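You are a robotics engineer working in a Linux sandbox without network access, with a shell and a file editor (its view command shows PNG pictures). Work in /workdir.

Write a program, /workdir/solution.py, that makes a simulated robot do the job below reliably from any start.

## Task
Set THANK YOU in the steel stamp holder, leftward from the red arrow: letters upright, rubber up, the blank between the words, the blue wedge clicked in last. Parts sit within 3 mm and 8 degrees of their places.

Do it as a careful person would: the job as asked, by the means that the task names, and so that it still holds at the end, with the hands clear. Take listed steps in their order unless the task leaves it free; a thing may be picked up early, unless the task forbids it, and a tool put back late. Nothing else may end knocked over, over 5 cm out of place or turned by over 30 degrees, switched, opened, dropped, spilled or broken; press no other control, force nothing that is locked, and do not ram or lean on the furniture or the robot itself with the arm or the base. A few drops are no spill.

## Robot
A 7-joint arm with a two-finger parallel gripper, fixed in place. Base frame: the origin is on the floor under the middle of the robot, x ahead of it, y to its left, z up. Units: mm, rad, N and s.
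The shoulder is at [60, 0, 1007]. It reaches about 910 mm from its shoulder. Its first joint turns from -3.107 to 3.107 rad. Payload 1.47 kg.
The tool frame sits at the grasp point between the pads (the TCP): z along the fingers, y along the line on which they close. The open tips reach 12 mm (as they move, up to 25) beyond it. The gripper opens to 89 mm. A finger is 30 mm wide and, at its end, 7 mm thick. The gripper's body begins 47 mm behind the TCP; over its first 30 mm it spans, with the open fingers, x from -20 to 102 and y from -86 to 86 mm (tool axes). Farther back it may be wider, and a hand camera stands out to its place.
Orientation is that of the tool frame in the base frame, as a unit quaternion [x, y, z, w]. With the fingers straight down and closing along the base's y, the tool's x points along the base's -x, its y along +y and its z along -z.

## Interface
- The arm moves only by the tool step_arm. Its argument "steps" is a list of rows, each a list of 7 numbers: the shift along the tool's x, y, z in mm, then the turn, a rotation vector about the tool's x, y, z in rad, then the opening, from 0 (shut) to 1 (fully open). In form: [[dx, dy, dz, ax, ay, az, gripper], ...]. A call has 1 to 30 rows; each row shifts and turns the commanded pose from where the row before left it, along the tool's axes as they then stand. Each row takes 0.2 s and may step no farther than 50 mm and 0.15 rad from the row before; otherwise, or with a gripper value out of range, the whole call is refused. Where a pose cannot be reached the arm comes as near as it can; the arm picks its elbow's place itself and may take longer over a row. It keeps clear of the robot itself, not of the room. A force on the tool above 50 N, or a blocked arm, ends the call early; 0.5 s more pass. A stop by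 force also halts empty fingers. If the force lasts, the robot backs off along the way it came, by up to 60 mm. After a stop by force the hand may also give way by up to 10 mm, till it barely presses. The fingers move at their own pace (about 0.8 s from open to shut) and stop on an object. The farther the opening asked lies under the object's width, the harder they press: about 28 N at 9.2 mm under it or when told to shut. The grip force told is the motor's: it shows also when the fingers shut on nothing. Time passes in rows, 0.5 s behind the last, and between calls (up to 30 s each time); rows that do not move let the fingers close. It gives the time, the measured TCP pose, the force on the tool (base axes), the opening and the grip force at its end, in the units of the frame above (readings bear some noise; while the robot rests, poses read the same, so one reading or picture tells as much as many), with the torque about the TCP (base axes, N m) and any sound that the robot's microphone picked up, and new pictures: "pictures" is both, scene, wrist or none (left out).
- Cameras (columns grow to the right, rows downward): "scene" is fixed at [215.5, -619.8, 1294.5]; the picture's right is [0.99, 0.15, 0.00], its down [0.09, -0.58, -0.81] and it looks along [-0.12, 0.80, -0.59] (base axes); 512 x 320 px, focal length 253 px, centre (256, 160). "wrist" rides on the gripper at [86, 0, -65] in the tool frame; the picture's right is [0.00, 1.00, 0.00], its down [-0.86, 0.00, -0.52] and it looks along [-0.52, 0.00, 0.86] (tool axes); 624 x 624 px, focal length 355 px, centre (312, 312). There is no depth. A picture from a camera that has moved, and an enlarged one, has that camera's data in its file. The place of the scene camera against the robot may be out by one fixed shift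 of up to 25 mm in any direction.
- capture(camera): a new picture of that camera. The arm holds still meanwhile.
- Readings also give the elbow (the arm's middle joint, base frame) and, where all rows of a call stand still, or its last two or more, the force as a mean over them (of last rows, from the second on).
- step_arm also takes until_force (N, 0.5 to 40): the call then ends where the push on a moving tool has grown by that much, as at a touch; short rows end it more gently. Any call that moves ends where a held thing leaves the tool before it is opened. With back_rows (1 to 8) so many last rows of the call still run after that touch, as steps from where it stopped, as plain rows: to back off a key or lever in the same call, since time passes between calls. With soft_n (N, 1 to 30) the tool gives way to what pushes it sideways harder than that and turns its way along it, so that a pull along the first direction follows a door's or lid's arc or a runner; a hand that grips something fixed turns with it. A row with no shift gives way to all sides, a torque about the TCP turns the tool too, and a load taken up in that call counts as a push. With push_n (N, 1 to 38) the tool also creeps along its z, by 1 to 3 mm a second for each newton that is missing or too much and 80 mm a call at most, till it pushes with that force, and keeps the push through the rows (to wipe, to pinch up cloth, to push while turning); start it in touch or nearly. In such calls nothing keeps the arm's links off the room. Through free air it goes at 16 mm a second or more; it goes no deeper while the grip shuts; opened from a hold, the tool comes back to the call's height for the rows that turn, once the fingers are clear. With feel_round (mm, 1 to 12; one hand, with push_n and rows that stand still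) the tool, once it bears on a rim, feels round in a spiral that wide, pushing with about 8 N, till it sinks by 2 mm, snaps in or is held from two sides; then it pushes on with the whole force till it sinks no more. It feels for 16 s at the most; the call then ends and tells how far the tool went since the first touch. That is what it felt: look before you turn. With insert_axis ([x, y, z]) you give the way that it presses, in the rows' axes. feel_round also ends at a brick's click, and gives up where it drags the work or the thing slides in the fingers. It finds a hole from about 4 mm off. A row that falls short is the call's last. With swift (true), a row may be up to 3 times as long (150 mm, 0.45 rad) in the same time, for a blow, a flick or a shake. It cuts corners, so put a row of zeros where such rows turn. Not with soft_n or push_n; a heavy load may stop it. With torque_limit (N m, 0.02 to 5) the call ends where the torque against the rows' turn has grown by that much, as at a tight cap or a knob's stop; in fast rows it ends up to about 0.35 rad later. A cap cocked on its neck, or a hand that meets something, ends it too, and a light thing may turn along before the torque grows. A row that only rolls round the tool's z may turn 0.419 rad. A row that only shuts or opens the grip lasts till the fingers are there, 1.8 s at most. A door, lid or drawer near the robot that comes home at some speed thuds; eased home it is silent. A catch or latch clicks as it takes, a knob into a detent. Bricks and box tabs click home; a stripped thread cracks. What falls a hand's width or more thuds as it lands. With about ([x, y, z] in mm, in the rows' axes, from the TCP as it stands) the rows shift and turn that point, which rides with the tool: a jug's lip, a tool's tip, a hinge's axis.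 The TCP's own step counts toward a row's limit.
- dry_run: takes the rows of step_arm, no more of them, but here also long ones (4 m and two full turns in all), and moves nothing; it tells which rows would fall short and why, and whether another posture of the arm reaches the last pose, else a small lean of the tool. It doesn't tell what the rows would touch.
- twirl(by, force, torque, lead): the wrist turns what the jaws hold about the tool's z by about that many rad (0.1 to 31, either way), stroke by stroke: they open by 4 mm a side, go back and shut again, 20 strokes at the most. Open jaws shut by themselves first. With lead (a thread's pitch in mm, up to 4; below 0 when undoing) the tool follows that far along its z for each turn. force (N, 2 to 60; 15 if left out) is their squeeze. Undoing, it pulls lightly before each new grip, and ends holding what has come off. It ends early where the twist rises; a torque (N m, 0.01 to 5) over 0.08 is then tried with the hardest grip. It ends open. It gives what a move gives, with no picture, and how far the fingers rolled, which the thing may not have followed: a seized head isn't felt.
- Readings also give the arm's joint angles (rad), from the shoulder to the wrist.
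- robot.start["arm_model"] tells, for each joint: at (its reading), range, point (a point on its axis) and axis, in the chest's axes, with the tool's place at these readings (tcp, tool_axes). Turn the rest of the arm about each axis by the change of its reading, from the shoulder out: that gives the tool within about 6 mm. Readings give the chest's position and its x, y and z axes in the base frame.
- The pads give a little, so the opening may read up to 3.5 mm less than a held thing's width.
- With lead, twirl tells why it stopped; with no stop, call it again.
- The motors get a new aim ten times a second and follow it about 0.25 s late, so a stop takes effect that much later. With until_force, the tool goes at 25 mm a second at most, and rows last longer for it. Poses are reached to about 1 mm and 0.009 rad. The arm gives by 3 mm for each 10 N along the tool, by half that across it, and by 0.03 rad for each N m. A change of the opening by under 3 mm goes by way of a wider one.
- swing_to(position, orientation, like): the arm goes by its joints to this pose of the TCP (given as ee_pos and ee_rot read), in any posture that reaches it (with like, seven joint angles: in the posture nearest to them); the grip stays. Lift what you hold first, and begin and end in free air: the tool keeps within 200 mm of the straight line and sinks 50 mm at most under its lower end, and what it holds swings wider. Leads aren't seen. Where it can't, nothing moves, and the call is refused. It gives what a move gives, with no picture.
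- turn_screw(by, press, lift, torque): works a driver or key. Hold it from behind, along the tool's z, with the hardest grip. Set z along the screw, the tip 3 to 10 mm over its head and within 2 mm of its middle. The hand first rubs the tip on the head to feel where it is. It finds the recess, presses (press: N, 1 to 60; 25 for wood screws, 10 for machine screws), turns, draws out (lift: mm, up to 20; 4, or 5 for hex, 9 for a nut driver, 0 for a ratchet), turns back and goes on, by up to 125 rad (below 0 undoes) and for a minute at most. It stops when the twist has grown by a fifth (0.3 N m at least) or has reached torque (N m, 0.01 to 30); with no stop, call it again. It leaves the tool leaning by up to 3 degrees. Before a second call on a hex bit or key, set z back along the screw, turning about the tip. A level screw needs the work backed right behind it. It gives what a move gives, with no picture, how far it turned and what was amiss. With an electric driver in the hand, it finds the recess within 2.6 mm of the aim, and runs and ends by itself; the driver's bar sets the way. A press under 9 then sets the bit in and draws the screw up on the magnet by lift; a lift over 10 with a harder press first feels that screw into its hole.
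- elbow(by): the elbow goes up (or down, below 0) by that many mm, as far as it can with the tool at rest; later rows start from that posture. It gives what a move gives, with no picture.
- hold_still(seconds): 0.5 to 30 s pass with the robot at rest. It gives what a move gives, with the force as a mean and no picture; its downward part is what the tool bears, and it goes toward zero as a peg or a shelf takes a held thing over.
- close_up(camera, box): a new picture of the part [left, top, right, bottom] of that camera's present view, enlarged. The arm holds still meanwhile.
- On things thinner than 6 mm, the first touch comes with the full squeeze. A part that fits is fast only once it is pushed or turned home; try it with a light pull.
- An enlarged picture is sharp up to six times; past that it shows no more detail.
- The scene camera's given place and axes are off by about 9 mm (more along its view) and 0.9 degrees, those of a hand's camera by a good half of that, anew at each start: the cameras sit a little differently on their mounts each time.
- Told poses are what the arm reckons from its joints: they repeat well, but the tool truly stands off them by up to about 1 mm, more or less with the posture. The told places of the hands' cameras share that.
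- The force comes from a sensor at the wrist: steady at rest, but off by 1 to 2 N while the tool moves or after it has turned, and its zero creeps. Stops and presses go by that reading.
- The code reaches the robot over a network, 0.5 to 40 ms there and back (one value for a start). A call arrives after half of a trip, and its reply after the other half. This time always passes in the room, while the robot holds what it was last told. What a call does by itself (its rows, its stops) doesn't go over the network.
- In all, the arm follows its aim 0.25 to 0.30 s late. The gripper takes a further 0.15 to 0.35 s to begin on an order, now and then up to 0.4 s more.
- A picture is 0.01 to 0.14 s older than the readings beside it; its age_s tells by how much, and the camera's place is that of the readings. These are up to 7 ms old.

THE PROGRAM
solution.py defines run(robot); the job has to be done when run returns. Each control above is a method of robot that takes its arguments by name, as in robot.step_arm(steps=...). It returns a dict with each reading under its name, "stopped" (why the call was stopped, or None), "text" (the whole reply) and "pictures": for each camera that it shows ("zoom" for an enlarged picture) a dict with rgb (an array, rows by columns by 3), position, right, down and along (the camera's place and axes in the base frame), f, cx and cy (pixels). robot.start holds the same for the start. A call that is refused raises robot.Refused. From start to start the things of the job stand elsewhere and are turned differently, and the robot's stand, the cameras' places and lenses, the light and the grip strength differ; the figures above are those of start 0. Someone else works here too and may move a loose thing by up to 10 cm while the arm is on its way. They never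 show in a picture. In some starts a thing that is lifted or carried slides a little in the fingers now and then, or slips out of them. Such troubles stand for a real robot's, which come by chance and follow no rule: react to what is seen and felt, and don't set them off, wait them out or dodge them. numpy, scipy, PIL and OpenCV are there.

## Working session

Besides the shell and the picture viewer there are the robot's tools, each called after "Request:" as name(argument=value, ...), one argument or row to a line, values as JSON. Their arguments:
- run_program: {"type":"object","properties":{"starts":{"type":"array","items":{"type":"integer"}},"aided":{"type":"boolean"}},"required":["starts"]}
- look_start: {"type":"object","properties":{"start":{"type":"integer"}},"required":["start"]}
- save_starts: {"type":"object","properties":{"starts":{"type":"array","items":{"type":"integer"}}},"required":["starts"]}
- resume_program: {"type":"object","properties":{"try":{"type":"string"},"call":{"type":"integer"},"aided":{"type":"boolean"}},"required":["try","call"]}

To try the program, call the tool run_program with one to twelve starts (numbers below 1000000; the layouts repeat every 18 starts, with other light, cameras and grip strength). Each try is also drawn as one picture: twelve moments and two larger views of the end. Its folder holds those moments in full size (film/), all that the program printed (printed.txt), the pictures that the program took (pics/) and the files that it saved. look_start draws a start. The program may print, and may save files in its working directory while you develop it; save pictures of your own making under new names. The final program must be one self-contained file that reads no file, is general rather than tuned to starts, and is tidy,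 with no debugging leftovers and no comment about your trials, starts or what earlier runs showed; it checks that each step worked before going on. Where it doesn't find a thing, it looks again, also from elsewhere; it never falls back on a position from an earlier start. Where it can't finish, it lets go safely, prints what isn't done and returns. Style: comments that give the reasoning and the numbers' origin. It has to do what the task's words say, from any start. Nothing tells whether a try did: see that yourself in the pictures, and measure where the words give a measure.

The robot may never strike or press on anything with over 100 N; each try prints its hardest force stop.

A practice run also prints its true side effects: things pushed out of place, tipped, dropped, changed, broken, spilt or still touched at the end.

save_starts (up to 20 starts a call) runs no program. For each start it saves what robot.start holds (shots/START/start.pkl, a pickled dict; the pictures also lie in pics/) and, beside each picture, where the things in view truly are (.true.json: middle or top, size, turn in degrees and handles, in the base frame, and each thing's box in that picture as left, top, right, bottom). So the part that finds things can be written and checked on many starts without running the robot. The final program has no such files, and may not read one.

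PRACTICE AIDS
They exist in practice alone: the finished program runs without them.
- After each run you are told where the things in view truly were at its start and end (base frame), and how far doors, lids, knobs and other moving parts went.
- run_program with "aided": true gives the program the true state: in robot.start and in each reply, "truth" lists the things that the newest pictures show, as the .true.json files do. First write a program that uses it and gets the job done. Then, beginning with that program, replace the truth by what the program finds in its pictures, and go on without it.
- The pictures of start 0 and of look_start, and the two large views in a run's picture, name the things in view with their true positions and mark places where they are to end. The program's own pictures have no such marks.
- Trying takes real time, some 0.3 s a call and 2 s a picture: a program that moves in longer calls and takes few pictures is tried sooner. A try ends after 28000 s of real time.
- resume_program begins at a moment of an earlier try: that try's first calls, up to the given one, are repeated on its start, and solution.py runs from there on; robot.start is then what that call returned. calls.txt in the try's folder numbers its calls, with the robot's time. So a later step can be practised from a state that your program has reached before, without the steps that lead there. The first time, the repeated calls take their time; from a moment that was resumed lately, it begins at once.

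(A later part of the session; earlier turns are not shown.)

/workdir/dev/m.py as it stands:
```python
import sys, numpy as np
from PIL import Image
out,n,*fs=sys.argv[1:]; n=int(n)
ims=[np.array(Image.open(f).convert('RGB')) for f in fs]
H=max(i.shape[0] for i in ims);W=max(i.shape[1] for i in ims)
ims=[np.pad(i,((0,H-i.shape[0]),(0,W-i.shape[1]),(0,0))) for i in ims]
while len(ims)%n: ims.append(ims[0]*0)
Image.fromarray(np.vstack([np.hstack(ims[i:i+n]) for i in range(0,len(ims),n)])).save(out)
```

View /workdir/dev/a.png

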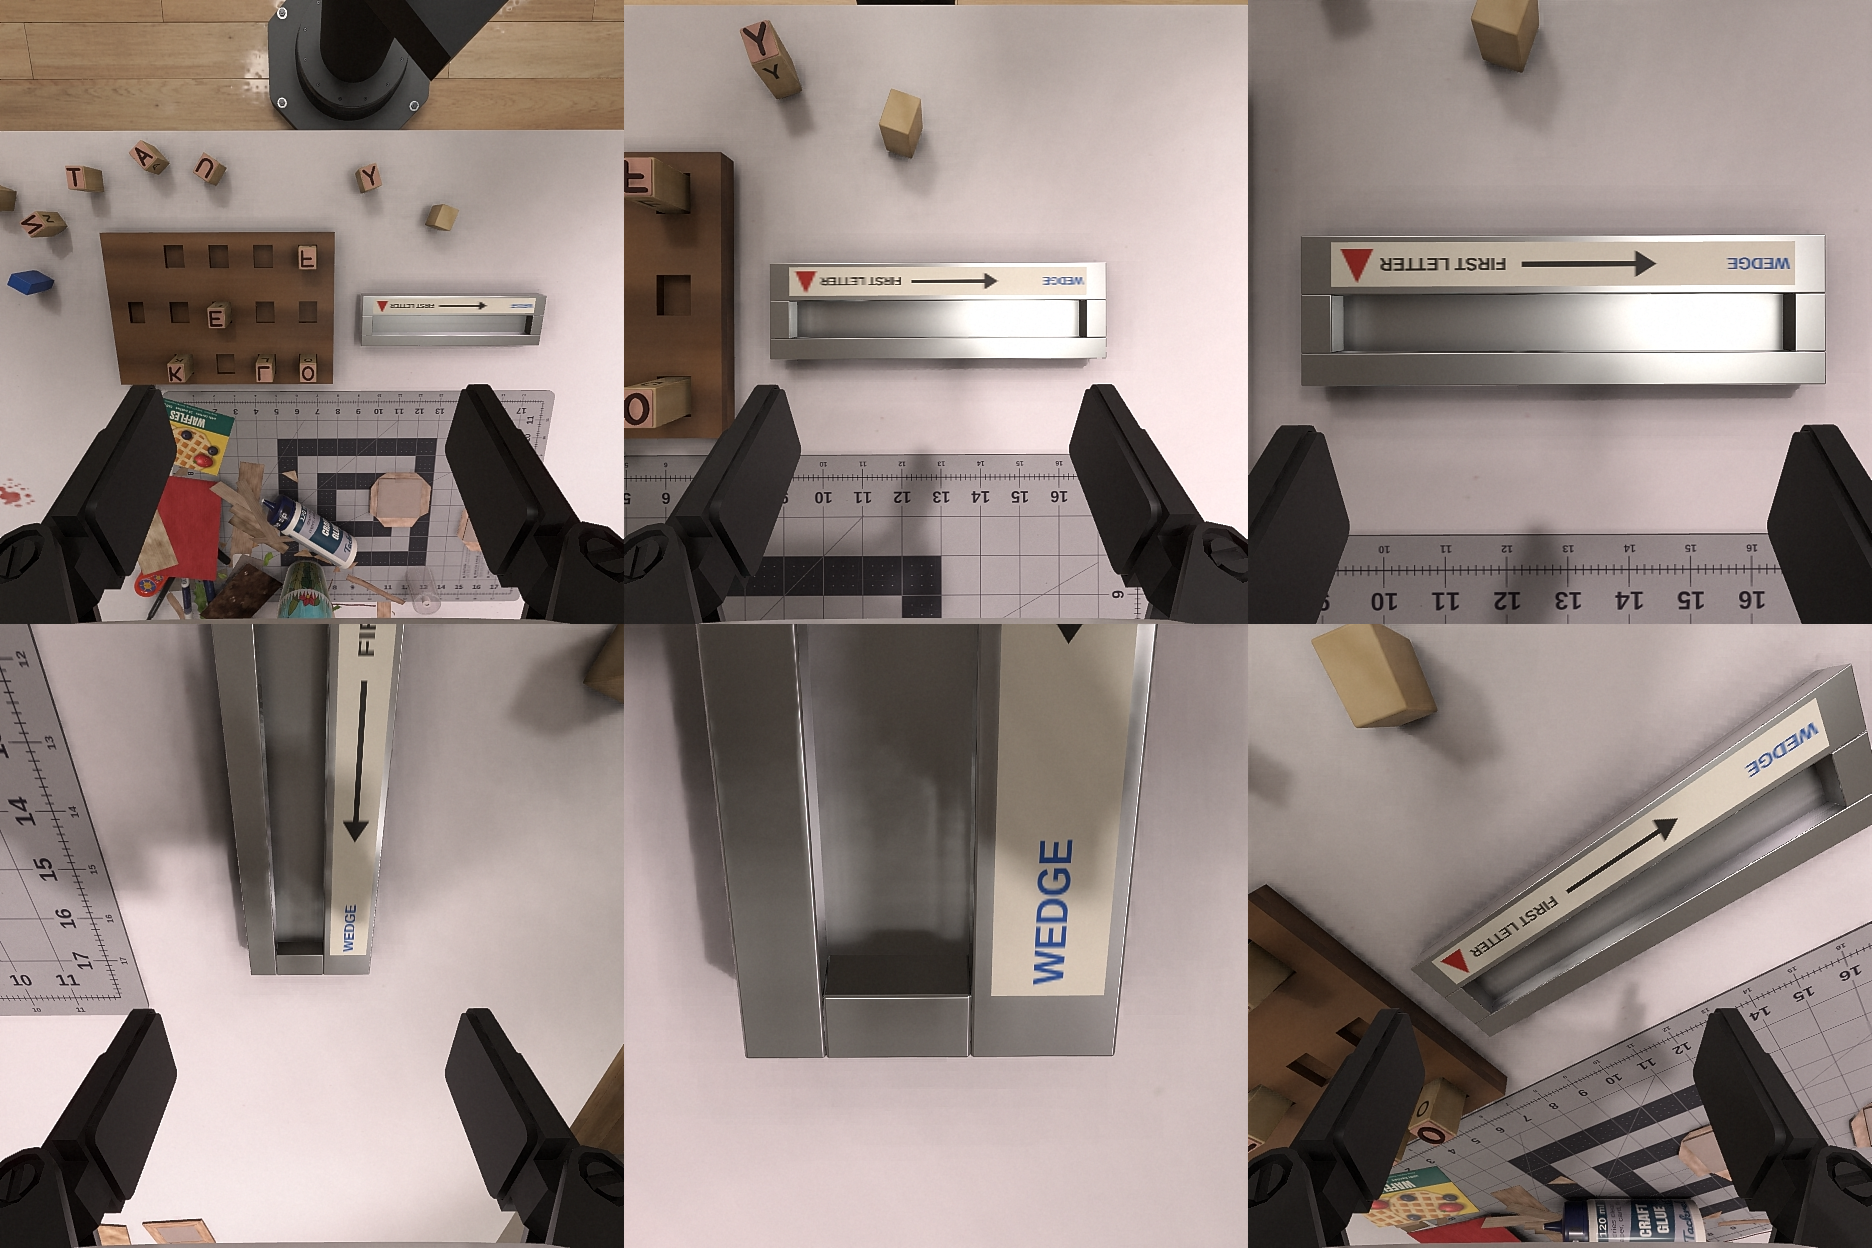

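```bash
cd /workdir; cat > dev/base.py <<'E'
import numpy as np, pickle, time
from scipy.spatial.transform import Rotation as Rot
np.set_printoptions(precision=2,suppress=True,linewidth=160)
def wrap(a): return (a+np.pi)%(2*np.pi)-np.pi
def az(p): return np.arctan2(p[1],p[0]-60)
def down(yaw, pitch=0.0):
    x=np.array([np.cos(yaw),np.sin(yaw),0]); z=np.array([0,0,-1.0])
    return np.column_stack([x,np.cross(z,x),z])@Rot.from_rotvec([0,pitch,0]).as_matrix()
class Arm:
    def __init__(s,robot):
        s.r=robot; s.take(robot.start); s.g=1.0; s.sync()
    def sync(s):
        s.cp=s.p.copy(); s.cR=s.R.copy()
        y=s.R[:,1]; h=np.arctan2(y[0],-y[1]); g=az(s.p)-s.o['joint angles'][6]
        s.h=g+wrap(h-g); s.pitch=np.arcsin(s.R[2,0])
    def take(s,o):
        s.o=o; s.p=np.array(o['ee_pos'],float); s.R=Rot.from_quat(o['ee_rot']).as_matrix(); return o
    def go(s,p,h=None,pitch=None,pics='none',step=40,turn=0.12,g=None,still=0,**k):
        p=np.array(p,float); h=s.h if h is None else az(p)+wrap(h-az(p)); pitch=s.pitch if pitch is None else pitch
        g=s.g if g is None else g
        n=max(1,int(np.ceil(max(np.linalg.norm(p-s.cp)/step,np.hypot(h-s.h,pitch-s.pitch)/turn))))
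        rows=[];M=s.cR;d=(p-s.cp)/n
        for i in range(1,n+1):
            N=down(s.h+(h-s.h)*i/n,s.pitch+(pitch-s.pitch)*i/n)
            rows.append([*map(float,M.T@d),*map(float,Rot.from_matrix(M.T@N).as_rotvec()),g]); M=N
        rows+=[[0,0,0,0,0,0,g]]*still
        s.cp,s.cR,s.h,s.pitch,s.g=p,M,h,pitch,g
        while rows:
            a,rows=rows[:30],rows[30:]
            s.take(s.r.step_arm(steps=a,pictures=pics if not rows else 'none',**k))
            if s.o['stopped']: break
        extra=[l for l in s.o['text'].split('\n') if l.split(':')[0] not in('time','ee_pos','ee_rot','wrist_force','ft_torque','grip_width','grip_force','joint angles','elbow','chest position','chest axes',"joints allow a turn about the tool's z of",'pictures')]
        print('go',p,'err',s.p-p,np.round(Rot.from_matrix(M.T@s.R).as_rotvec()*1000).tolist(),s.o['stopped'],s.o['wrist_force'],s.o['grip_width'],s.o['grip_force'],'j7',s.o['joint angles'][6],round(az(p)-h,2),s.o['time'],extra)
        if s.o['stopped'] or np.linalg.norm(s.p-p)>8: s.sync()
        return s.o
    def look(s,t,yaw,pitch,dist,pics='wrist',**k):
        R=down(yaw,pitch); al=R@np.array([-.516,0,.856])
        return s.go(np.array(t)-al*dist-R@np.array([86,0,-65.]),yaw,pitch,pics=pics,**k)
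E
cat dev/base.py > solution.py; cat >> solution.py <<'E'
def run(robot):
    a=Arm(robot)
    T={t['name']:t for t in robot.start['truth']}
    h=np.array(T['steel stamp holder']['centre'])
    u=np.array([.7071,-.7071,0])
    Y=np.radians(45)
    for e in (-1,1):
        a.look(h+e*80*u+[0,0,9],Y,0.54,250,pics='none',still=2)
        robot.close_up(camera='wrist',box=[260,260,364,364])
    for i in range(3): a.go(a.cp)
    for i in range(5): a.go(a.cp+[.3,0,0])
    for i in range(5): a.go(a.cp+[-.3,0,0])
    for i in range(3): a.go(a.cp+[0,.3,0])
    for i in range(3): a.go(a.cp+[0,0,.3])
    for n in ('blue wedge','letter h block','letter n block','blank stamp block'):
        w=np.array(T[n]['centre'])
        for y in (-2.1,0,2.1):
            a.look(w,az(w)+y,0,200,pics='none')
            robot.close_up(camera='wrist',box=[260,260,364,364])
E
```

```text
(no output)
```

Request:
run_program(
  starts=[3],
  aided=true,
)

```text
start 3: the program ran to its end; ended at 79 s after 51 calls; force stops 0; side effects: none; picture: runs/005_start3/film.png
truly, at the start (base frame, mm): letter t block middle [651.0, -6.0, 777.0], turned 112.0 degrees; letter h block middle [526.0, 76.0, 769.0], turned 143.0 degrees; letter a block middle [550.0, 53.0, 777.0], turned 107.0 degrees; letter n block middle [480.0, 128.0, 777.0], turned -112.0 degrees; letter k block middle [763.0, 43.0, 777.0], turned 112.0 degrees; blank stamp block middle [806.0, 81.0, 776.0], turned 10.0 degrees; letter y block middle [469.0, 278.0, 777.0], turned -87.0 degrees; letter o block middle [829.0, 38.0, 777.0], turned -74.0 degrees; letter u block middle [401.0, 319.0, 777.0], turned -98.0 degrees; blue wedge middle [690.0, 88.0, 786.0], turned -45.0 degrees; steel stamp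 holder middle [453.0, 382.0, 769.0], turned -45.0 degrees; letter f block middle [511.0, 180.0, 785.0], turned -45.0 degrees; letter l block middle [632.0, 233.0, 785.0], turned -45.0 degrees; letter e block middle [622.0, 156.0, 785.0], turned -45.0 degrees; inner tile bottom flap middle [632.0, 503.0, 763.0], turned to 12.1 degrees (shut 180.0, open 0.0); letter stamp rack middle [622.0, 156.0, 767.0], turned -45.0 degrees
truly, at the end (base frame, mm): letter t block middle [651.0, -6.0, 777.0], turned 112.0 degrees; letter h block middle [526.0, 76.0, 769.0], turned 143.0 degrees; letter a block middle [550.0, 53.0, 777.0], turned 107.0 degrees; letter n block middle [480.0, 128.0, 777.0], turned -112.0 degrees; letter k block middle [763.0, 43.0, 777.0], turned 112.0 degrees; blank stamp block middle [806.0, 81.0, 776.0], turned 10.0 degrees; letter y block middle [469.0, 278.0, 777.0], turned -87.0 degrees; letter o block middle [829.0, 38.0, 777.0], turned -74.0 degrees; letter u block middle [401.0, 319.0, 777.0], turned -98.0 degrees; blue wedge middle [690.0, 88.0, 786.0], turned -45.0 degrees; letter e block middle [622.0, 156.0, 785.0], turned -45.0 degrees; letter stamp rack middle [622.0, 156.0, 767.0], turned -45.0 degrees; printed box card middle [787.0, 264.0, 762.0], turned -63.0 degrees; letter l block middle [632.0, 233.0, 785.0], turned -45.0 degrees; pale paper offcut middle [844.0, 261.0, 760.0], its own corners [[831.0, 274.0, 760.0], [846.0, 247.0, 760.0], [857.0, 251.0, 760.0], [842.0, 274.0, 760.0]], 100% lying open; kraft paper offcut middle [849.0, 269.0, 760.0], its own corners [[831.0, 277.0, 760.0], [852.0, 250.0, 760.0], [868.0, 261.0, 760.0], [845.0, 287.0, 760.0]], 100% lying open
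truly, parts that move: inner tile bottom flap turns from 180 (shut) to 0 (open) degrees: 12.1 at the start, 12.1 to 12.1 on the way, 12.1 at the end; outer tile bottom flap turns from 180 (shut) to 0 (open) degrees: 10.1 at the start, 10.1 to 10.1 on the way, 10.1 at the end; inner tile left flap turns from 180 (shut) to 0 (open) degrees: 16.1 at the start, 16.1 to 16.1 on the way, 16.1 at the end
, -3.0] None [0.1, 0.2, 0.0] 88.8 0.0 j7 -0.492 -0.17 16.6 []
go [481.48 297.64 927.91] err [-0.28 -0.14  0.49] [4.0, -2.0, -3.0] None [-0.1, 0.0, 0.0] 88.8 0.0 j7 -0.492 -0.17 17.3 []
go [481.48 297.94 927.91] err [-0.48  0.56  0.29] [2.0, -3.0, -2.0] None [-0.2, 0.1, 0.0] 88.8 0.0 j7 -0.487 -0.17 18.1 []
go [481.48 298.24 927.91] err [-0.48  0.26  0.19] [4.0, -2.0, -3.0] None [-0.2, -0.1, -0.2] 88.8 0.0 j7 -0.489 -0.17 18.8 []
go [481.48 298.24 928.21] err [-0.48  0.26 -0.01] [4.0, -2.0, -3.0] None [-0.3, 0.1, 0.0] 88.8 0.0 j7 -0.487 -0.17 19.6 []
go [481.48 298.24 928.51] err [-0.68  0.26  0.89] [2.0, -3.0, -2.0] None [-0.3, 0.1, -0.3] 88.8 0.2 j7 -0.485 -0.17 20.3 []
go [481.48 298.24 928.81] err [-0.68  0.26  0.59] [4.0, -2.0, -3.0] None [-0.5, 0.5, -0.3] 88.8 0.1 j7 -0.485 -0.17 21.0 []
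go [683.45  72.09 892.2 ] err [0.65 0.01 0.4 ] [-1.0, -3.0, -2.0] None [-0.2, 0.5, -0.1] 88.8 0.0 j7 1.967 2.08 26.4 []
go [707.03  90.38 892.2 ] err [-0.33 -0.78  0.9 ] [-2.0, 2.0, 5.0] None [-0.4, 0.2, -0.3] 88.8 0.1 j7 0.033 0.0 30.5 []
go [679.35 101.5  892.2 ] err [-0.15 -0.6   1.  ] [0.0, 0.0, 1.0] None [-0.3, 0.2, -0.2] 88.8 0.1 j7 -1.908 -2.08 34.7 []
go [519.82  59.95 875.2 ] err [0.18 0.35 0.6 ] [1.0, 3.0, 2.0] None [0.4, 0.1, -0.1] 88.8 0.0 j7 2.066 2.07 42.8 []
go [542.98  78.77 875.2 ] err [ 0.02  0.33 -0.2 ] [-4.0, -0.0, 6.0] None [-0.2, 0.1, -0.3] 88.8 0.1 j7 0.023 0.0 46.9 []
go [515.04  89.26 875.2 ] err [-0.04  1.14  0.2 ] [-1.0, -2.0, 7.0] None [0.2, 0.0, -0.2] 88.8 0.1 j7 -2.035 -2.07 51.1 []
go [476.02 111.27 883.2 ] err [ 0.38  1.53 -0.7 ] [-1.0, 2.0, 8.0] None [-0.1, -0.1, -0.6] 88.8 0.1 j7 2.075 2.07 59.0 []
go [496.45 133.01 883.2 ] err [-0.35  1.99 -0.8 ] [-2.0, -0.0, 3.0] None [-0.4, 0.1, -0.1] 88.8 0.1 j7 0.023 0.0 63.2 []
go [467.37 139.67 883.2 ] err [ 0.23  1.63 -0.4 ] [-2.0, 1.0, 8.0] None [0.2, 0.2, -0.2] 88.8 0.1 j7 -2.059 -2.07 67.3 []
go [798.97  65.3  882.2 ] err [-29.57   5.3   -0.4 ] [2.0, 1.0, -355.0] None [0.0, 0.0, -0.1] 88.8 0.0 j7 1.681 2.08 75.6 ['out of reach, approached as far as the arm can: row 5 (row 5: the arm is stretched; short by 11.0 mm and 0.122 rad)']
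go [823.1   82.86 882.2 ] err [-53.5  -11.26  -0.3 ] [-0.0, 2.0, 1693.0] None [-0.1, 0.0, -0.1] 88.8 0.1 j7 1.634 0.0 76.4 ['out of reach, approached as far as the arm can: row 1 (row 1: the arm is stretched; short by 3.0 mm and 0.052 rad)']
go [795.76  94.82 882.2 ] err [-26.86 -22.12  -0.8 ] [0.0, 7.0, 3140.0] None [0.3, 0.0, 0.0] 88.8 0.1 j7 1.009 -2.08 78.8 []
```

```bash
cd /workdir; head -16 runs/005_start3/printed.txt; python3 dev/m.py dev/a.png 4 $(ls runs/005_start3/pics/*zoom.png | head -12); python3 -c "
from PIL import Image
i=Image.open('dev/a.png'); i.resize((i.width*3//4,i.height*3//4),Image.LANCZOS).save('dev/a.png')"
```

```text
go [368.34 410.48 927.91] err [ 0.06 -0.18  0.09] [3.0, -2.0, -2.0] None [-0.2, 0.0, -0.3] 88.8 0.1 j7 0.354 0.14 5.2 ['mean force: [-0.39, 0.15, -0.14]']
go [481.48 297.34 927.91] err [-0.58  0.06  0.49] [4.0, -2.0, -3.0] None [-0.3, 0.1, -0.1] 88.8 0.0 j7 -0.492 -0.17 6.9 ['mean force: [-0.09, -0.08, -0.14]']
go [481.48 297.34 927.91] err [-0.48  0.06  0.49] [4.0, -2.0, -3.0] None [-0.5, 0.1, -0.2] 88.8 0.1 j7 -0.492 -0.17 7.7 ['mean force: [-0.32, 0.16, -0.22]']
go [481.48 297.34 927.91] err [-0.48  0.06  0.59] [4.0, -2.0, -3.0] None [-0.2, 0.1, -0.2] 88.8 0.1 j7 -0.492 -0.17 8.4 ['mean force: [-0.29, 0.15, -0.19]']
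go [481.48 297.34 927.91] err [-0.48  0.06  0.59] [4.0, -2.0, -3.0] None [-0.2, 0.1, -0.3] 88.8 0.0 j7 -0.492 -0.17 9.2 ['mean force: [-0.28, 0.15, -0.17]']
go [481.78 297.34 927.91] err [-0.78  0.06  0.59] [4.0, -2.0, -3.0] None [-0.4, 0.3, -0.2] 88.8 0.1 j7 -0.492 -0.17 9.9 []
go [482.08 297.34 927.91] err [-0.08 -0.14  0.39] [3.0, -2.0, -2.0] None [-0.3, 0.2, -0.2] 88.8 0.2 j7 -0.494 -0.17 10.7 []
go [482.38 297.34 927.91] err [-0.48 -0.04  0.29] [4.0, -2.0, -3.0] None [-0.1, 0.1, -0.1] 88.8 0.1 j7 -0.494 -0.17 11.4 []
go [482.68 297.34 927.91] err [-0.78 -0.04  0.39] [4.0, -2.0, -3.0] None [-0.5, 0.0, -0.1] 88.8 0.0 j7 -0.494 -0.17 12.1 []
go [482.98 297.34 927.91] err [ 0.12 -0.04  0.49] [3.0, -2.0, -2.0] None [-0.4, -0.1, -0.2] 88.8 0.0 j7 -0.497 -0.17 12.9 []
go [482.68 297.34 927.91] err [ 0.22 -0.04  0.39] [4.0, -2.0, -3.0] None [-0.3, -0.1, -0.2] 88.8 0.0 j7 -0.497 -0.17 13.6 []
go [482.38 297.34 927.91] err [-0.48 -0.24  0.39] [4.0, -2.0, -3.0] None [-0.3, -0.2, 0.0] 88.8 0.1 j7 -0.494 -0.17 14.4 []
go [482.08 297.34 927.91] err [ 0.02 -0.24  0.49] [4.0, -2.0, -3.0] None [-0.2, 0.1, 0.0] 88.8 0.0 j7 -0.494 -0.17 15.1 []
go [481.78 297.34 927.91] err [ 0.32 -0.24  0.49] [4.0, -2.0, -3.0] None [-0.4, 0.0, 0.1] 88.8 0.0 j7 -0.494 -0.17 15.8 []
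go [481.48 297.34 927.91] err [-0.48  0.16  0.39] [4.0, -2.0, -3.0] None [0.1, 0.2, 0.0] 88.8 0.0 j7 -0.492 -0.17 16.6 []
go [481.48 297.64 927.91] err [-0.28 -0.14  0.49] [4.0, -2.0, -3.0] None [-0.1, 0.0, 0.0] 88.8 0.0 j7 -0.492 -0.17 17.3 []
```

View /workdir/dev/a.png

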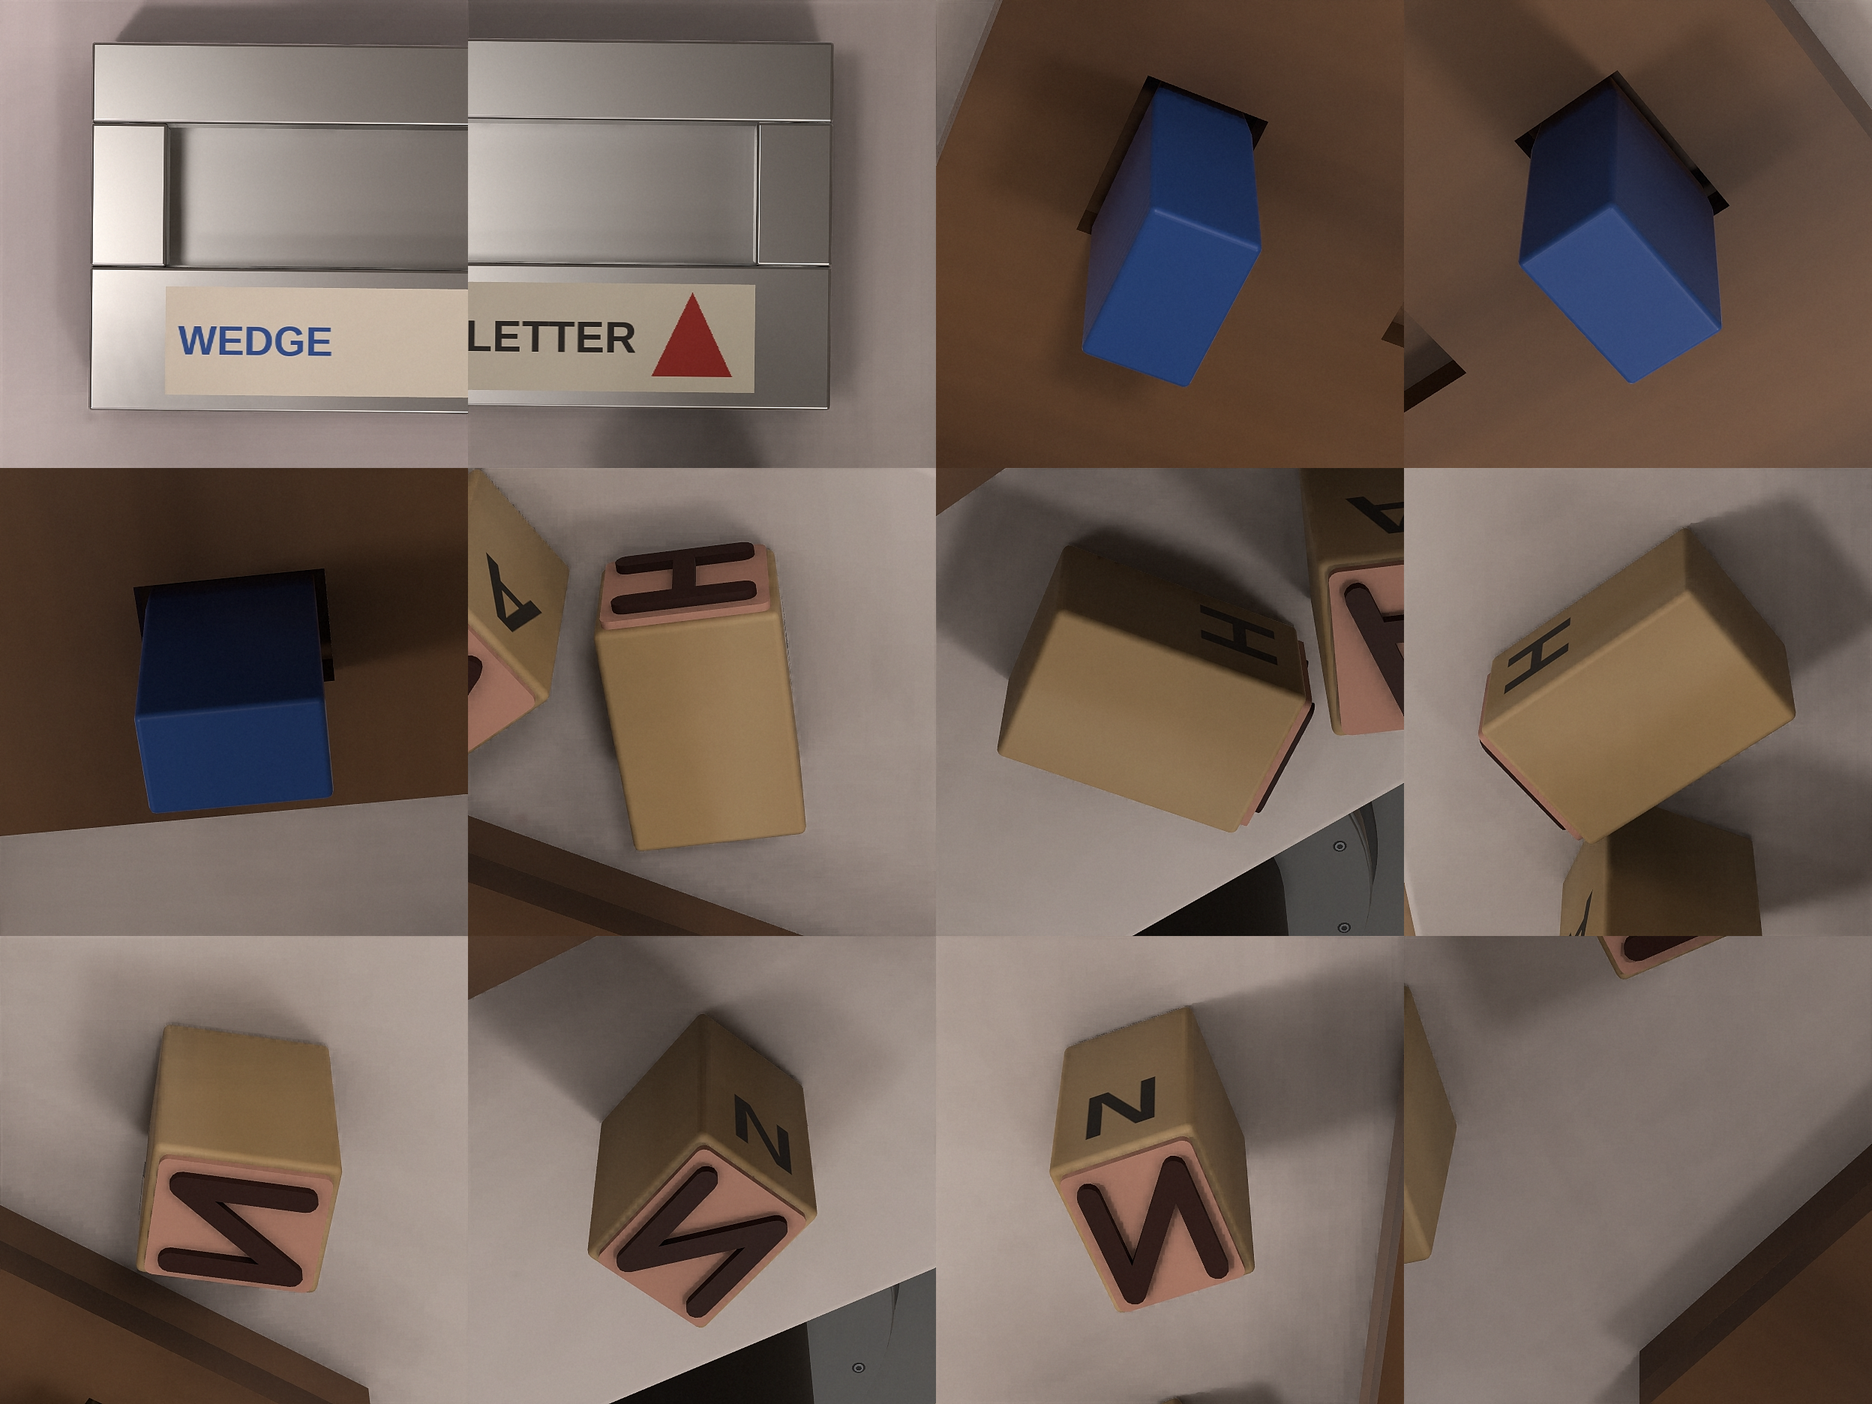

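```bash
cd /workdir; cat dev/base.py > solution.py; cat >> solution.py <<'E'
def fine(a,p,h=None,pitch=None,**k):
    a.go(p,h,pitch); 
    h,pitch=a.h,a.pitch
    a.sync()
    return h,pitch
def run(robot):
    a=Arm(robot)
    T={t['name']:t for t in robot.start['truth']}
    H=np.array([346.4,417.2,760]); u=np.array([.7071,-.7071,0]); v=np.array([.7071,.7071,0])
    S=H+v*4.9
    sc=robot.start['pictures']['scene']
    def scene_zoom(p,w):
        d=p-sc['position']; x=sc['f']*d@sc['right']/(d@sc['along'])+256; y=sc['f']*d@sc['down']/(d@sc['along'])+160
        robot.close_up(camera='scene',box=[int(x-w*1.6),int(max(0,y-w)),int(x+w*1.6),int(y+w)])
    for hh,g in ((0,1.0),(np.pi/2,1.0),(np.pi/2,0.3)):
        a.go([330,-250,1050],hh-0.3,0,g=g,still=5); scene_zoom(a.p+[0,0,90],90)
    free=H-u*150-v*80
    a.go([400,200,1000],0,0)
    a.go(free+[0,0,100],np.radians(-45),0)
    for g in (1,.7,.5,.35,.25,0):
        a.go(free+[0,0,32],g=g,still=6)
        a.go(free+[0,0,5],np.radians(-45),0,step=1.5,until_force=3)
        print(robot.hold_still(seconds=0.5)['text'].replace('\n','; ')[:200])
    a.go(free+[0,0,110],g=.45)
    names=['letter t block','letter h block','letter a block','letter n block','letter k block','blank stamp block','letter y block','letter o block','letter u block','blue wedge']
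    for i,n in enumerate(names):
        print('=====',n)
        t=T[n]; c=np.array(t['centre']); yaw=np.radians(t['yaw']); w,_,ht=t['size']
        X=np.array([np.cos(yaw),np.sin(yaw),0]); off=15-w/2+2
        flip=0 if abs(wrap(yaw-az(c)))<2.5 else np.pi
        p=c-X*off; p[2]=t['foot_top_z'][0]+18+24
        a.go([a.cp[0],a.cp[1],865])
        h,_=fine(a,[p[0],p[1],865],yaw+flip,0)
        a.go(p,h,0,step=15)
        a.go(p,g=0.0)
        a.go([p[0],p[1],865],step=15)
        gap=4 if i<9 else 1
        s=89-18*i-w/2-gap-off
        q=S+u*s
        a.go([q[0],q[1],865],np.radians(-45)+flip,0)
        h,_=fine(a,[q[0],q[1],760+42+44],np.radians(-45)+flip,0)
        robot.capture(camera='wrist'); robot.close_up(camera='wrist',box=[182,200,442,460])
        for dv in (0,.6,-.6,1.2,-1.2):
            a.go(q+v*dv+[0,0,42+22],h,0,step=10)
            o=a.go(q+v*dv+[0,0,42-2],h,0,step=2,until_force=4 if i<9 else 8)
            print('   torque',o['ft_torque'],'bottom',a.p[2]-42-760)
            if a.p[2]<760+42+14: break
        if i<9:
            a.go(a.p+[0,0,1.5],h,0)
            a.go(a.cp+u*9,step=1,until_force=4)
            print('   slid to',(a.p-S)@u+off,'want',89-18*i-w/2,'lat',(a.p-S)@v)
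        else:
            a.go(a.p+[0,0,-8],h,0,step=1,until_force=15)
        a.go(a.cp,g=.4)
        o=a.go(a.cp+[0,0,50],step=15,pics='wrist')
        print([(x['centre'],x['yaw'],x['tilt']) for x in o['truth'] if x['name']==n])
    q=S+u*(-81-10)
    a.go(q+[0,0,80],g=0.0,still=5)
    a.go(q+[0,0,55],step=1,until_force=25)
    a.go(q+[0,0,120])
    o=a.look(H+[0,0,30],np.radians(45),0.2,230)
    print([(x['name'],x['centre'],x.get('yaw'),x.get('tilt')) for x in o['truth']])
    robot.close_up(camera='wrist',box=[132,132,492,492])
E
```

```text
(no output)
```

Request:
run_program(
  starts=[0],
  aided=true,
)

```text
start 0: the program crashed; ended at 6 s after 2 calls; force stops 0; side effects: none; picture: runs/006_start0/film.png
truly, at the start (base frame, mm): letter t block middle [514.0, 37.0, 777.0], turned 134.0 degrees; letter h block middle [594.0, -19.0, 777.0], turned -66.0 degrees; letter a block middle [452.0, 71.0, 777.0], turned 176.0 degrees; letter n block middle [581.0, 33.0, 777.0], turned 76.0 degrees; letter k block middle [599.0, 238.0, 785.0], turned -45.0 degrees; blank stamp block middle [282.0, 323.0, 776.0], turned 116.0 degrees; letter y block middle [310.0, 241.0, 777.0], turned 154.0 degrees; letter o block middle [497.0, 340.0, 785.0], turned -45.0 degrees; letter u block middle [417.0, 121.0, 777.0], turned -79.0 degrees; blue wedge middle [640.0, 59.0, 778.0], turned -167.0 degrees; letter f block middle [410.0, 252.0, 785.0], turned -45.0 degrees
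truly, at the end (base frame, mm): letter t block middle [514.0, 37.0, 777.0], turned 134.0 degrees; letter h block middle [594.0, -19.0, 777.0], turned -66.0 degrees; letter a block middle [452.0, 71.0, 777.0], turned 176.0 degrees; letter n block middle [581.0, 33.0, 777.0], turned 76.0 degrees; letter k block middle [599.0, 238.0, 785.0], turned -45.0 degrees; blank stamp block middle [282.0, 323.0, 776.0], turned 116.0 degrees; letter y block middle [310.0, 241.0, 777.0], turned 154.0 degrees; blue wedge middle [640.0, 59.0, 778.0], turned -167.0 degrees
go [ 330. -250. 1050.] err [-0.3 -0.4 -0.6] [1.0, -4.0, 3.0] None [-2.1, -1.7, -1.4] 88.9 0.0 j7 -0.274 -0.45 6.4 ['mean force: [-2.08, -1.95, -1.48]']
Traceback (most recent call last):
  File "solution.py", line 54, in run
    a.go([330,-250,1050],hh-0.3,0,g=g,still=5); scene_zoom(a.p+[0,0,90],90)
                                                ~~~~~~~~~~^^^^^^^^^^^^^^^^^
  File "solution.py", line 52, in scene_zoom
    robot.close_up(camera='scene',box=[int(x-w*1.6),int(max(0,y-w)),int(x+w*1.6),int(y+w)])
    ~~~~~~~~~~~~~~^^^^^^^^^^^^^^^^^^^^^^^^^^^^^^^^^^^^^^^^^^^^^^^^^^^^^^^^^^^^^^^^^^^^^^^^^
Refused: 513 is not a number from 0 to 512
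```

```bash
cd /workdir; python3 - <<'E'
s=open('solution.py').read()
s=s.replace("robot.close_up(camera='scene',box=[int(x-w*1.6),int(max(0,y-w)),int(x+w*1.6),int(y+w)])","x=np.clip(x,w*1.6,512-w*1.6);y=np.clip(y,w,320-w);robot.close_up(camera='scene',box=[int(x-w*1.6),int(max(0,y-w)),int(x+w*1.6),int(y+w)])")
s=s.replace("a.go([330,-250,1050],hh-0.3,0,g=g,still=5); scene_zoom(a.p+[0,0,90],90)","a.go([400,-100,900],hh-0.34,0,g=g,still=5); scene_zoom(a.p+[0,0,130],85)")
open('solution.py','w').write(s)
E
```

```text
(no output)
```

Request:
run_program(
  starts=[0],
  aided=true,
)

```text
start 0: the program ran to its end; ended at 295 s after 181 calls; force stops 0; side effects: none; picture: runs/007_start0/film.png
truly, at the start (base frame, mm): letter t block middle [514.0, 37.0, 777.0], turned 134.0 degrees; letter h block middle [594.0, -19.0, 777.0], turned -66.0 degrees; letter a block middle [452.0, 71.0, 777.0], turned 176.0 degrees; letter n block middle [581.0, 33.0, 777.0], turned 76.0 degrees; letter k block middle [599.0, 238.0, 785.0], turned -45.0 degrees; blank stamp block middle [282.0, 323.0, 776.0], turned 116.0 degrees; letter y block middle [310.0, 241.0, 777.0], turned 154.0 degrees; letter o block middle [497.0, 340.0, 785.0], turned -45.0 degrees; letter u block middle [417.0, 121.0, 777.0], turned -79.0 degrees; blue wedge middle [640.0, 59.0, 778.0], turned -167.0 degrees; letter f block middle [410.0, 252.0, 785.0], turned -45.0 degrees
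truly, at the end (base frame, mm): letter t block middle [407.0, 363.0, 783.0], turned -45.0 degrees; letter h block middle [395.0, 375.0, 783.0], turned -45.0 degrees; letter a block middle [382.0, 388.0, 783.0], turned -45.0 degrees; letter n block middle [369.0, 401.0, 783.0], turned -45.0 degrees; letter k block middle [357.0, 414.0, 783.0], turned -45.0 degrees; blank stamp block middle [344.0, 426.0, 782.0], turned -45.0 degrees; letter y block middle [332.0, 439.0, 783.0], turned -45.0 degrees; letter o block middle [319.0, 452.0, 783.0], turned -45.0 degrees; letter u block middle [306.0, 465.0, 783.0], turned -45.0 degrees; blue wedge middle [293.0, 478.0, 784.0], turned -45.0 degrees; steel stamp holder middle [347.0, 416.0, 769.0], turned -45.0 degrees; letter f block middle [410.0, 252.0, 785.0], turned -45.0 degrees; letter l block middle [531.0, 306.0, 785.0], turned -45.0 degrees; letter e block middle [521.0, 228.0, 785.0], turned -45.0 degrees; bread tile middle [551.0, 563.0, 762.0], turned -46.0 degrees; letter stamp rack middle [521.0, 228.0, 767.0], turned -45.0 degrees
truly, parts that move: inner tile bottom flap turns from 180 (shut) to 0 (open) degrees: 12.1 at the start, 12.1 to 12.1 on the way, 12.1 at the end; inner tile right flap turns from 180 (shut) to 0 (open) degrees: 28.1 at the start, 28.1 to 28.1 on the way, 28.1 at the end
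pose now lies on the row's line, as far along as the tool got"]
   torque [0.15, -0.13, 0.01] bottom 5.899999999999977
go [285.8 484.4 799.9] err [0.3 0.5 8. ] [0.0, 0.0, 0.0] stopped in row 8: the force on the tool changed by as much as was asked; the commanded pose now lies on the row's line, as far along as the tool got [0.2, 0.1, 0.0] 22.0 27.7 j7 -0.955 -1.22 280.9 ["stopped in row 8: the force on the tool changed by as much as was asked; the commanded pose now lies on the row's line, as far along as the tool got"]
go [286.1 484.9 807.9] err [-0.5 -0.1 -0.4] [0.0, 0.0, 9.0] None [-0.1, 0.3, 0.0] 36.0 0.0 j7 -0.948 -1.22 282.2 ['mean force: [0.21, 0.07, -0.06]']
go [286.1 484.9 857.9] err [-1.1 -0.4 -0.2] [0.0, 0.0, 7.0] None [0.3, -0.3, -0.2] 36.0 0.0 j7 -0.997 -1.22 283.6 []
[([293.0, 478.0, 784.0], -45.0, 0)]
go [285.52 485.01 840.  ] err [-0.62 -0.11 -0.2 ] [0.0, 0.0, 7.0] None [0.0, 0.0, 0.1] 0.0 22.7 j7 -0.977 -1.22 285.3 ['mean force: [0.07, -0.03, -0.19]']
go [285.52 485.01 815.  ] err [-1.22 -0.21 12.1 ] [5.0, -4.0, 6.0] stopped in row 25: the force on the tool changed by as much as was asked; the commanded pose now lies on the row's line, as far along as the tool got [-0.2, -1.0, 1.9] 0.0 22.8 j7 -0.963 -1.22 291.2 ["stopped in row 25: the force on the tool changed by as much as was asked; the commanded pose now lies on the row's line, as far along as the tool got"]
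go [285.52 485.01 880.  ] err [ 1.58 -0.51 -1.4 ] [-0.0, 9.0, 1.0] None [0.3, -0.1, 0.1] 0.0 22.7 j7 -1.021 -1.21 292.1 []
go [350.52 421.32 925.74] err [ 0.98 -0.22 -1.24] [5.0, 2.0, -0.0] None [-1.2, -0.9, -1.0] 0.0 22.7 j7 0.255 0.18 295.4 []
[('letter t block', [407.0, 363.0, 783.0], -45.0, 0), ('letter h block', [395.0, 375.0, 783.0], -45.0, 0), ('letter a block', [382.0, 388.0, 783.0], -45.0, 0), ('letter n block', [369.0, 401.0, 783.0], -45.0, 0), ('letter k block', [357.0, 414.0, 783.0], -45.0, 0), ('blank stamp block', [344.0, 426.0, 782.0], -45.0, 0), ('letter y block', [332.0, 439.0, 783.0], -45.0, 0), ('letter o block', [319.0, 452.0, 783.0], -45.0, 0), ('letter u block', [306.0, 465.0, 783.0], -45.0, 0), ('blue wedge', [293.0, 478.0, 784.0], -45.0, 0), ('steel stamp holder', [347.0, 416.0, 769.0], -45.0, 0), ('letter f block', [410.0, 252.0, 785.0], -45.0, 0), ('letter l block', [531.0, 306.0, 785.0], -45.0, 0), ('letter e block', [521.0, 228.0, 785.0], -45.0, 0), ('bread tile', [551.0, 563.0, 762.0], -46.0, 0), ('letter stamp rack', [521.0, 228.0, 767.0], -45.0, 0)]
```

```bash
cd /workdir; sed -e "s/: the force on the tool changed by as much as was asked; the commanded pose now lies on the row's line, as far along as the tool got//g" runs/007_start0/printed.txt > dev/p.txt; grep -n "^time" dev/p.txt | cut -c1-170; awk '/===== letter t/,/===== letter h/' dev/p.txt | cut -c1-190; grep -E "torque \[|slid|=====" dev/p.txt; awk '/===== blue/,0' dev/p.txt | cut -c1-220 | sed -n 8,13p; grep -i -E "sound|click" dev/p.txt | cut -c1-300; ls runs/007_start0/pics/*.png | tr '\n' ' ' | sed 's/runs.007_start0.pics.//g'
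```

```text
8:time: 25.4; ee_pos: [184.9, 466.8, 772.7]; ee_rot: [0.924, -0.383, 0.001, -0.002]; wrist_force: [0.1, 0.0, 0.2]; mean force: [0.05, -0.05, 0.23]; ft_torque: [-0.02, 0.0
11:time: 30.8; ee_pos: [183.7, 466.8, 781.3]; ee_rot: [0.924, -0.384, -0.001, 0.004]; wrist_force: [-0.1, -0.1, 0.6]; mean force: [-0.29, -0.17, 0.46]; ft_torque: [0.02, 
14:time: 35.8; ee_pos: [183.9, 466.5, 784.1]; ee_rot: [0.924, -0.384, 0.001, -0.002]; wrist_force: [-0.1, -0.1, 0.6]; mean force: [-0.05, 0.02, 0.63]; ft_torque: [-0.01, 
17:time: 40.6; ee_pos: [183.6, 467.3, 785.1]; ee_rot: [0.924, -0.384, 0.001, -0.002]; wrist_force: [0.1, -0.1, 0.1]; mean force: [0.03, -0.03, 0.22]; ft_torque: [0.0, 0.0
20:time: 45.4; ee_pos: [183.7, 466.7, 785.5]; ee_rot: [0.924, -0.384, 0.001, -0.002]; wrist_force: [-0.1, 0.2, 0.3]; mean force: [-0.05, 0.23, 0.27]; ft_torque: [-0.03, -
23:time: 50.2; ee_pos: [183.8, 466.1, 784.8]; ee_rot: [0.924, -0.384, 0.001, -0.002]; wrist_force: [0.1, 0.0, 0.2]; mean force: [-0.01, -0.03, 0.4]; ft_torque: [0.0, 0.0,
===== letter t block
go [183.77 466.7  865.  ] err [ 0.33  1.3  -0.1 ] [-6.0, 1.0, -6.0] None [-0.1, 0.3, -0.2] 39.9 0.0 j7 2.264 2.1 52.1 []
go [519.56  31.25 865.  ] err [ 1.94  1.35 -0.3 ] [5.0, 2.0, 1.0] None [1.2, 1.1, 0.5] 39.9 0.1 j7 -2.251 -2.27 58.1 []
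go [519.56  31.25 802.  ] err [-0.76  0.75  0.6 ] [4.0, 0.0, -6.0] None [1.4, 1.4, 0.7] 39.9 0.1 j7 -2.239 -2.27 59.6 []
go [519.56  31.25 802.  ] err [-0.66  0.85  0.9 ] [2.0, -1.0, -6.0] None [1.1, 1.1, 1.2] 22.0 28.1 j7 -2.239 -2.27 60.9 ['mean force: [1.16, 1.16, 1.11]']
go [519.56  31.25 865.  ] err [-0.46  1.05  1.3 ] [1.0, -3.0, -6.0] None [1.0, 1.1, 0.4] 22.0 27.6 j7 -2.26 -2.27 62.5 []
go [397.95 372.58 865.  ] err [-1.85  0.12  0.1 ] [2.0, 4.0, 0.0] None [0.2, 0.0, 0.8] 22.0 28.1 j7 1.691 1.62 68.4 []
go [397.95 372.58 846.  ] err [-1.35  0.12 -0.3 ] [-0.0, 4.0, -1.0] None [0.1, 0.3, -0.3] 22.0 27.7 j7 1.7 1.62 69.2 []
go [397.95 372.58 824.  ] err [-0.15  0.22  0.7 ] [3.0, -3.0, -1.0] None [-0.2, 0.0, 0.0] 22.0 27.9 j7 1.702 1.62 70.4 []
go [397.95 372.58 800.  ] err [-0.05  0.42  9.  ] [3.0, -3.0, -1.0] stopped in row 10 [0.1, -0.1, 0.6] 22.0 27.6 j7 1.712 1.62 73.0 ["stopped in row 10"]
   torque [-0.01, 0.02, 0.0] bottom 7.0
go [397.9 373.  810.5] err [ 0.  -0.2 -0.5] [-3.0, 3.0, -1.0] None [0.3, 0.0, 0.0] 22.0 28.3 j7 1.719 1.62 73.7 []
go [404.26 366.64 810.5 ] err [-2.96  2.76 -0.2 ] [-1.0, -2.0, -4.0] stopped in row 9 [-0.2, 0.4, -0.3] 22.0 27.8 j7 1.702 1.6 76.2 ["stopped in row 9"]
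   slid to 80.61917000000003 want 80.0 lat 0.1205039820000271
go [401.3 369.4 810.3] err [0. 0. 0.] [-1.0, -0.0, 0.0] None [0.0, 0.2, 0.0] 36.0 0.1 j7 1.702 1.61 77.5 []
go [401.3 369.4 860.3] err [ 0.3 -0.5  0.4] [1.0, -1.0, -0.0] None [0.0, 0.5, 0.1] 36.0 0.0 j7 1.67 1.61 78.8 []
[([407.0, 364.0, 783.0], -45.0, 0)]
===== letter h block
===== letter t block
   torque [-0.01, 0.02, 0.0] bottom 7.0
   slid to 80.61917000000003 want 80.0 lat 0.1205039820000271
===== letter h block
   torque [-0.02, -0.01, 0.0] bottom 5.7999999999999545
   slid to 62.30528 want 62.0 lat -0.3744660179999659
===== letter a block
   torque [0.0, 0.03, 0.0] bottom 5.7000000000000455
   slid to 43.991390000000024 want 44.0 lat -0.02091601799996507
===== letter n block
   torque [0.02, 0.05, 0.0] bottom 6.600000000000023
   slid to 25.889630000000007 want 26.0 lat 0.12050398200006619
===== letter k block
   torque [-0.01, -0.01, 0.0] bottom 5.7000000000000455
   slid to 10.545560000000016 want 8.0 lat -0.23304601799997493
===== blank stamp block
   torque [0.01, 0.02, 0.0] bottom 7.100000000000023
   slid to -9.253239999999984 want -10.0 lat -0.09162601799994327
===== letter y block
   torque [-0.01, 0.0, 0.0] bottom 5.7000000000000455
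   slid to -26.29434999999996 want -28.0 lat -0.020916017999966948
===== letter o block
   torque [0.05, -0.01, 0.0] bottom 6.2999999999999545
   slid to -44.82036999999999 want -46.0 lat -0.5865960179999333
===== letter u block
   torque [0.02, -0.04, -0.01] bottom 6.0
   slid to -62.427160000000015 want -64.0 lat -0.5158860179999616
===== blue wedge
   torque [0.15, -0.13, 0.01] bottom 5.899999999999977
go [285.52 485.01 846.  ] err [-0.52 -1.61 -1.9 ] [-2.0, -6.0, -4.0] None [1.0, 1.0, 1.0] 22.0 28.0 j7 -0.99 -1.22 274.7 []
go [285.52 485.01 824.  ] err [-0.52 -0.31  0.2 ] [4.0, 0.0, -1.0] None [1.3, 1.2, 1.3] 22.0 27.4 j7 -0.974 -1.22 275.9 []
go [285.52 485.01 800.  ] err [ 0.28 -0.61  7.9 ] [-2.0, 1.0, -4.0] stopped in row 11 [0.4, 0.5, -2.1] 22.0 27.8 j7 -0.958 -1.22 278.5 ['heard: snap', "stopped in row 11"]
   torque [0.15, -0.13, 0.01] bottom 5.899999999999977
go [285.8 484.4 799.9] err [0.3 0.5 8. ] [0.0, 0.0, 0.0] stopped in row 8 [0.2, 0.1, 0.0] 22.0 27.7 j7 -0.955 -1.22 280.9 ["stopped in row 8"]
go [286.1 484.9 807.9] err [-0.5 -0.1 -0.4] [0.0, 0.0, 9.0] None [-0.1, 0.3, 0.0] 36.0 0.0 j7 -0.948 -1.22 282.2 ['mean force: [0.21, 0.07, -0.06]']
000_scene.png 000_wrist.png 003_zoom.png 005_zoom.png 008_zoom.png 045_wrist.png 046_zoom.png 053_wrist.png 064_wrist.png 065_zoom.png 072_wrist.png 082_wrist.png 083_zoom.png 091_wrist.png 101_wrist.png 102_zoom.png 109_wrist.png 118_wrist.png 119_zoom.png 126_wrist.png 136_wrist.png 137_zoom.png 143_wrist.png 153_wrist.png 154_zoom.png 161_wrist.png 170_wrist.png 171_zoom.png 178_wrist.png 187_wrist.png 188_zoom.png 194_wrist.png 203_wrist.png 204_zoom.png 210_wrist.png 214_wrist.png 215_zoom.png 
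```

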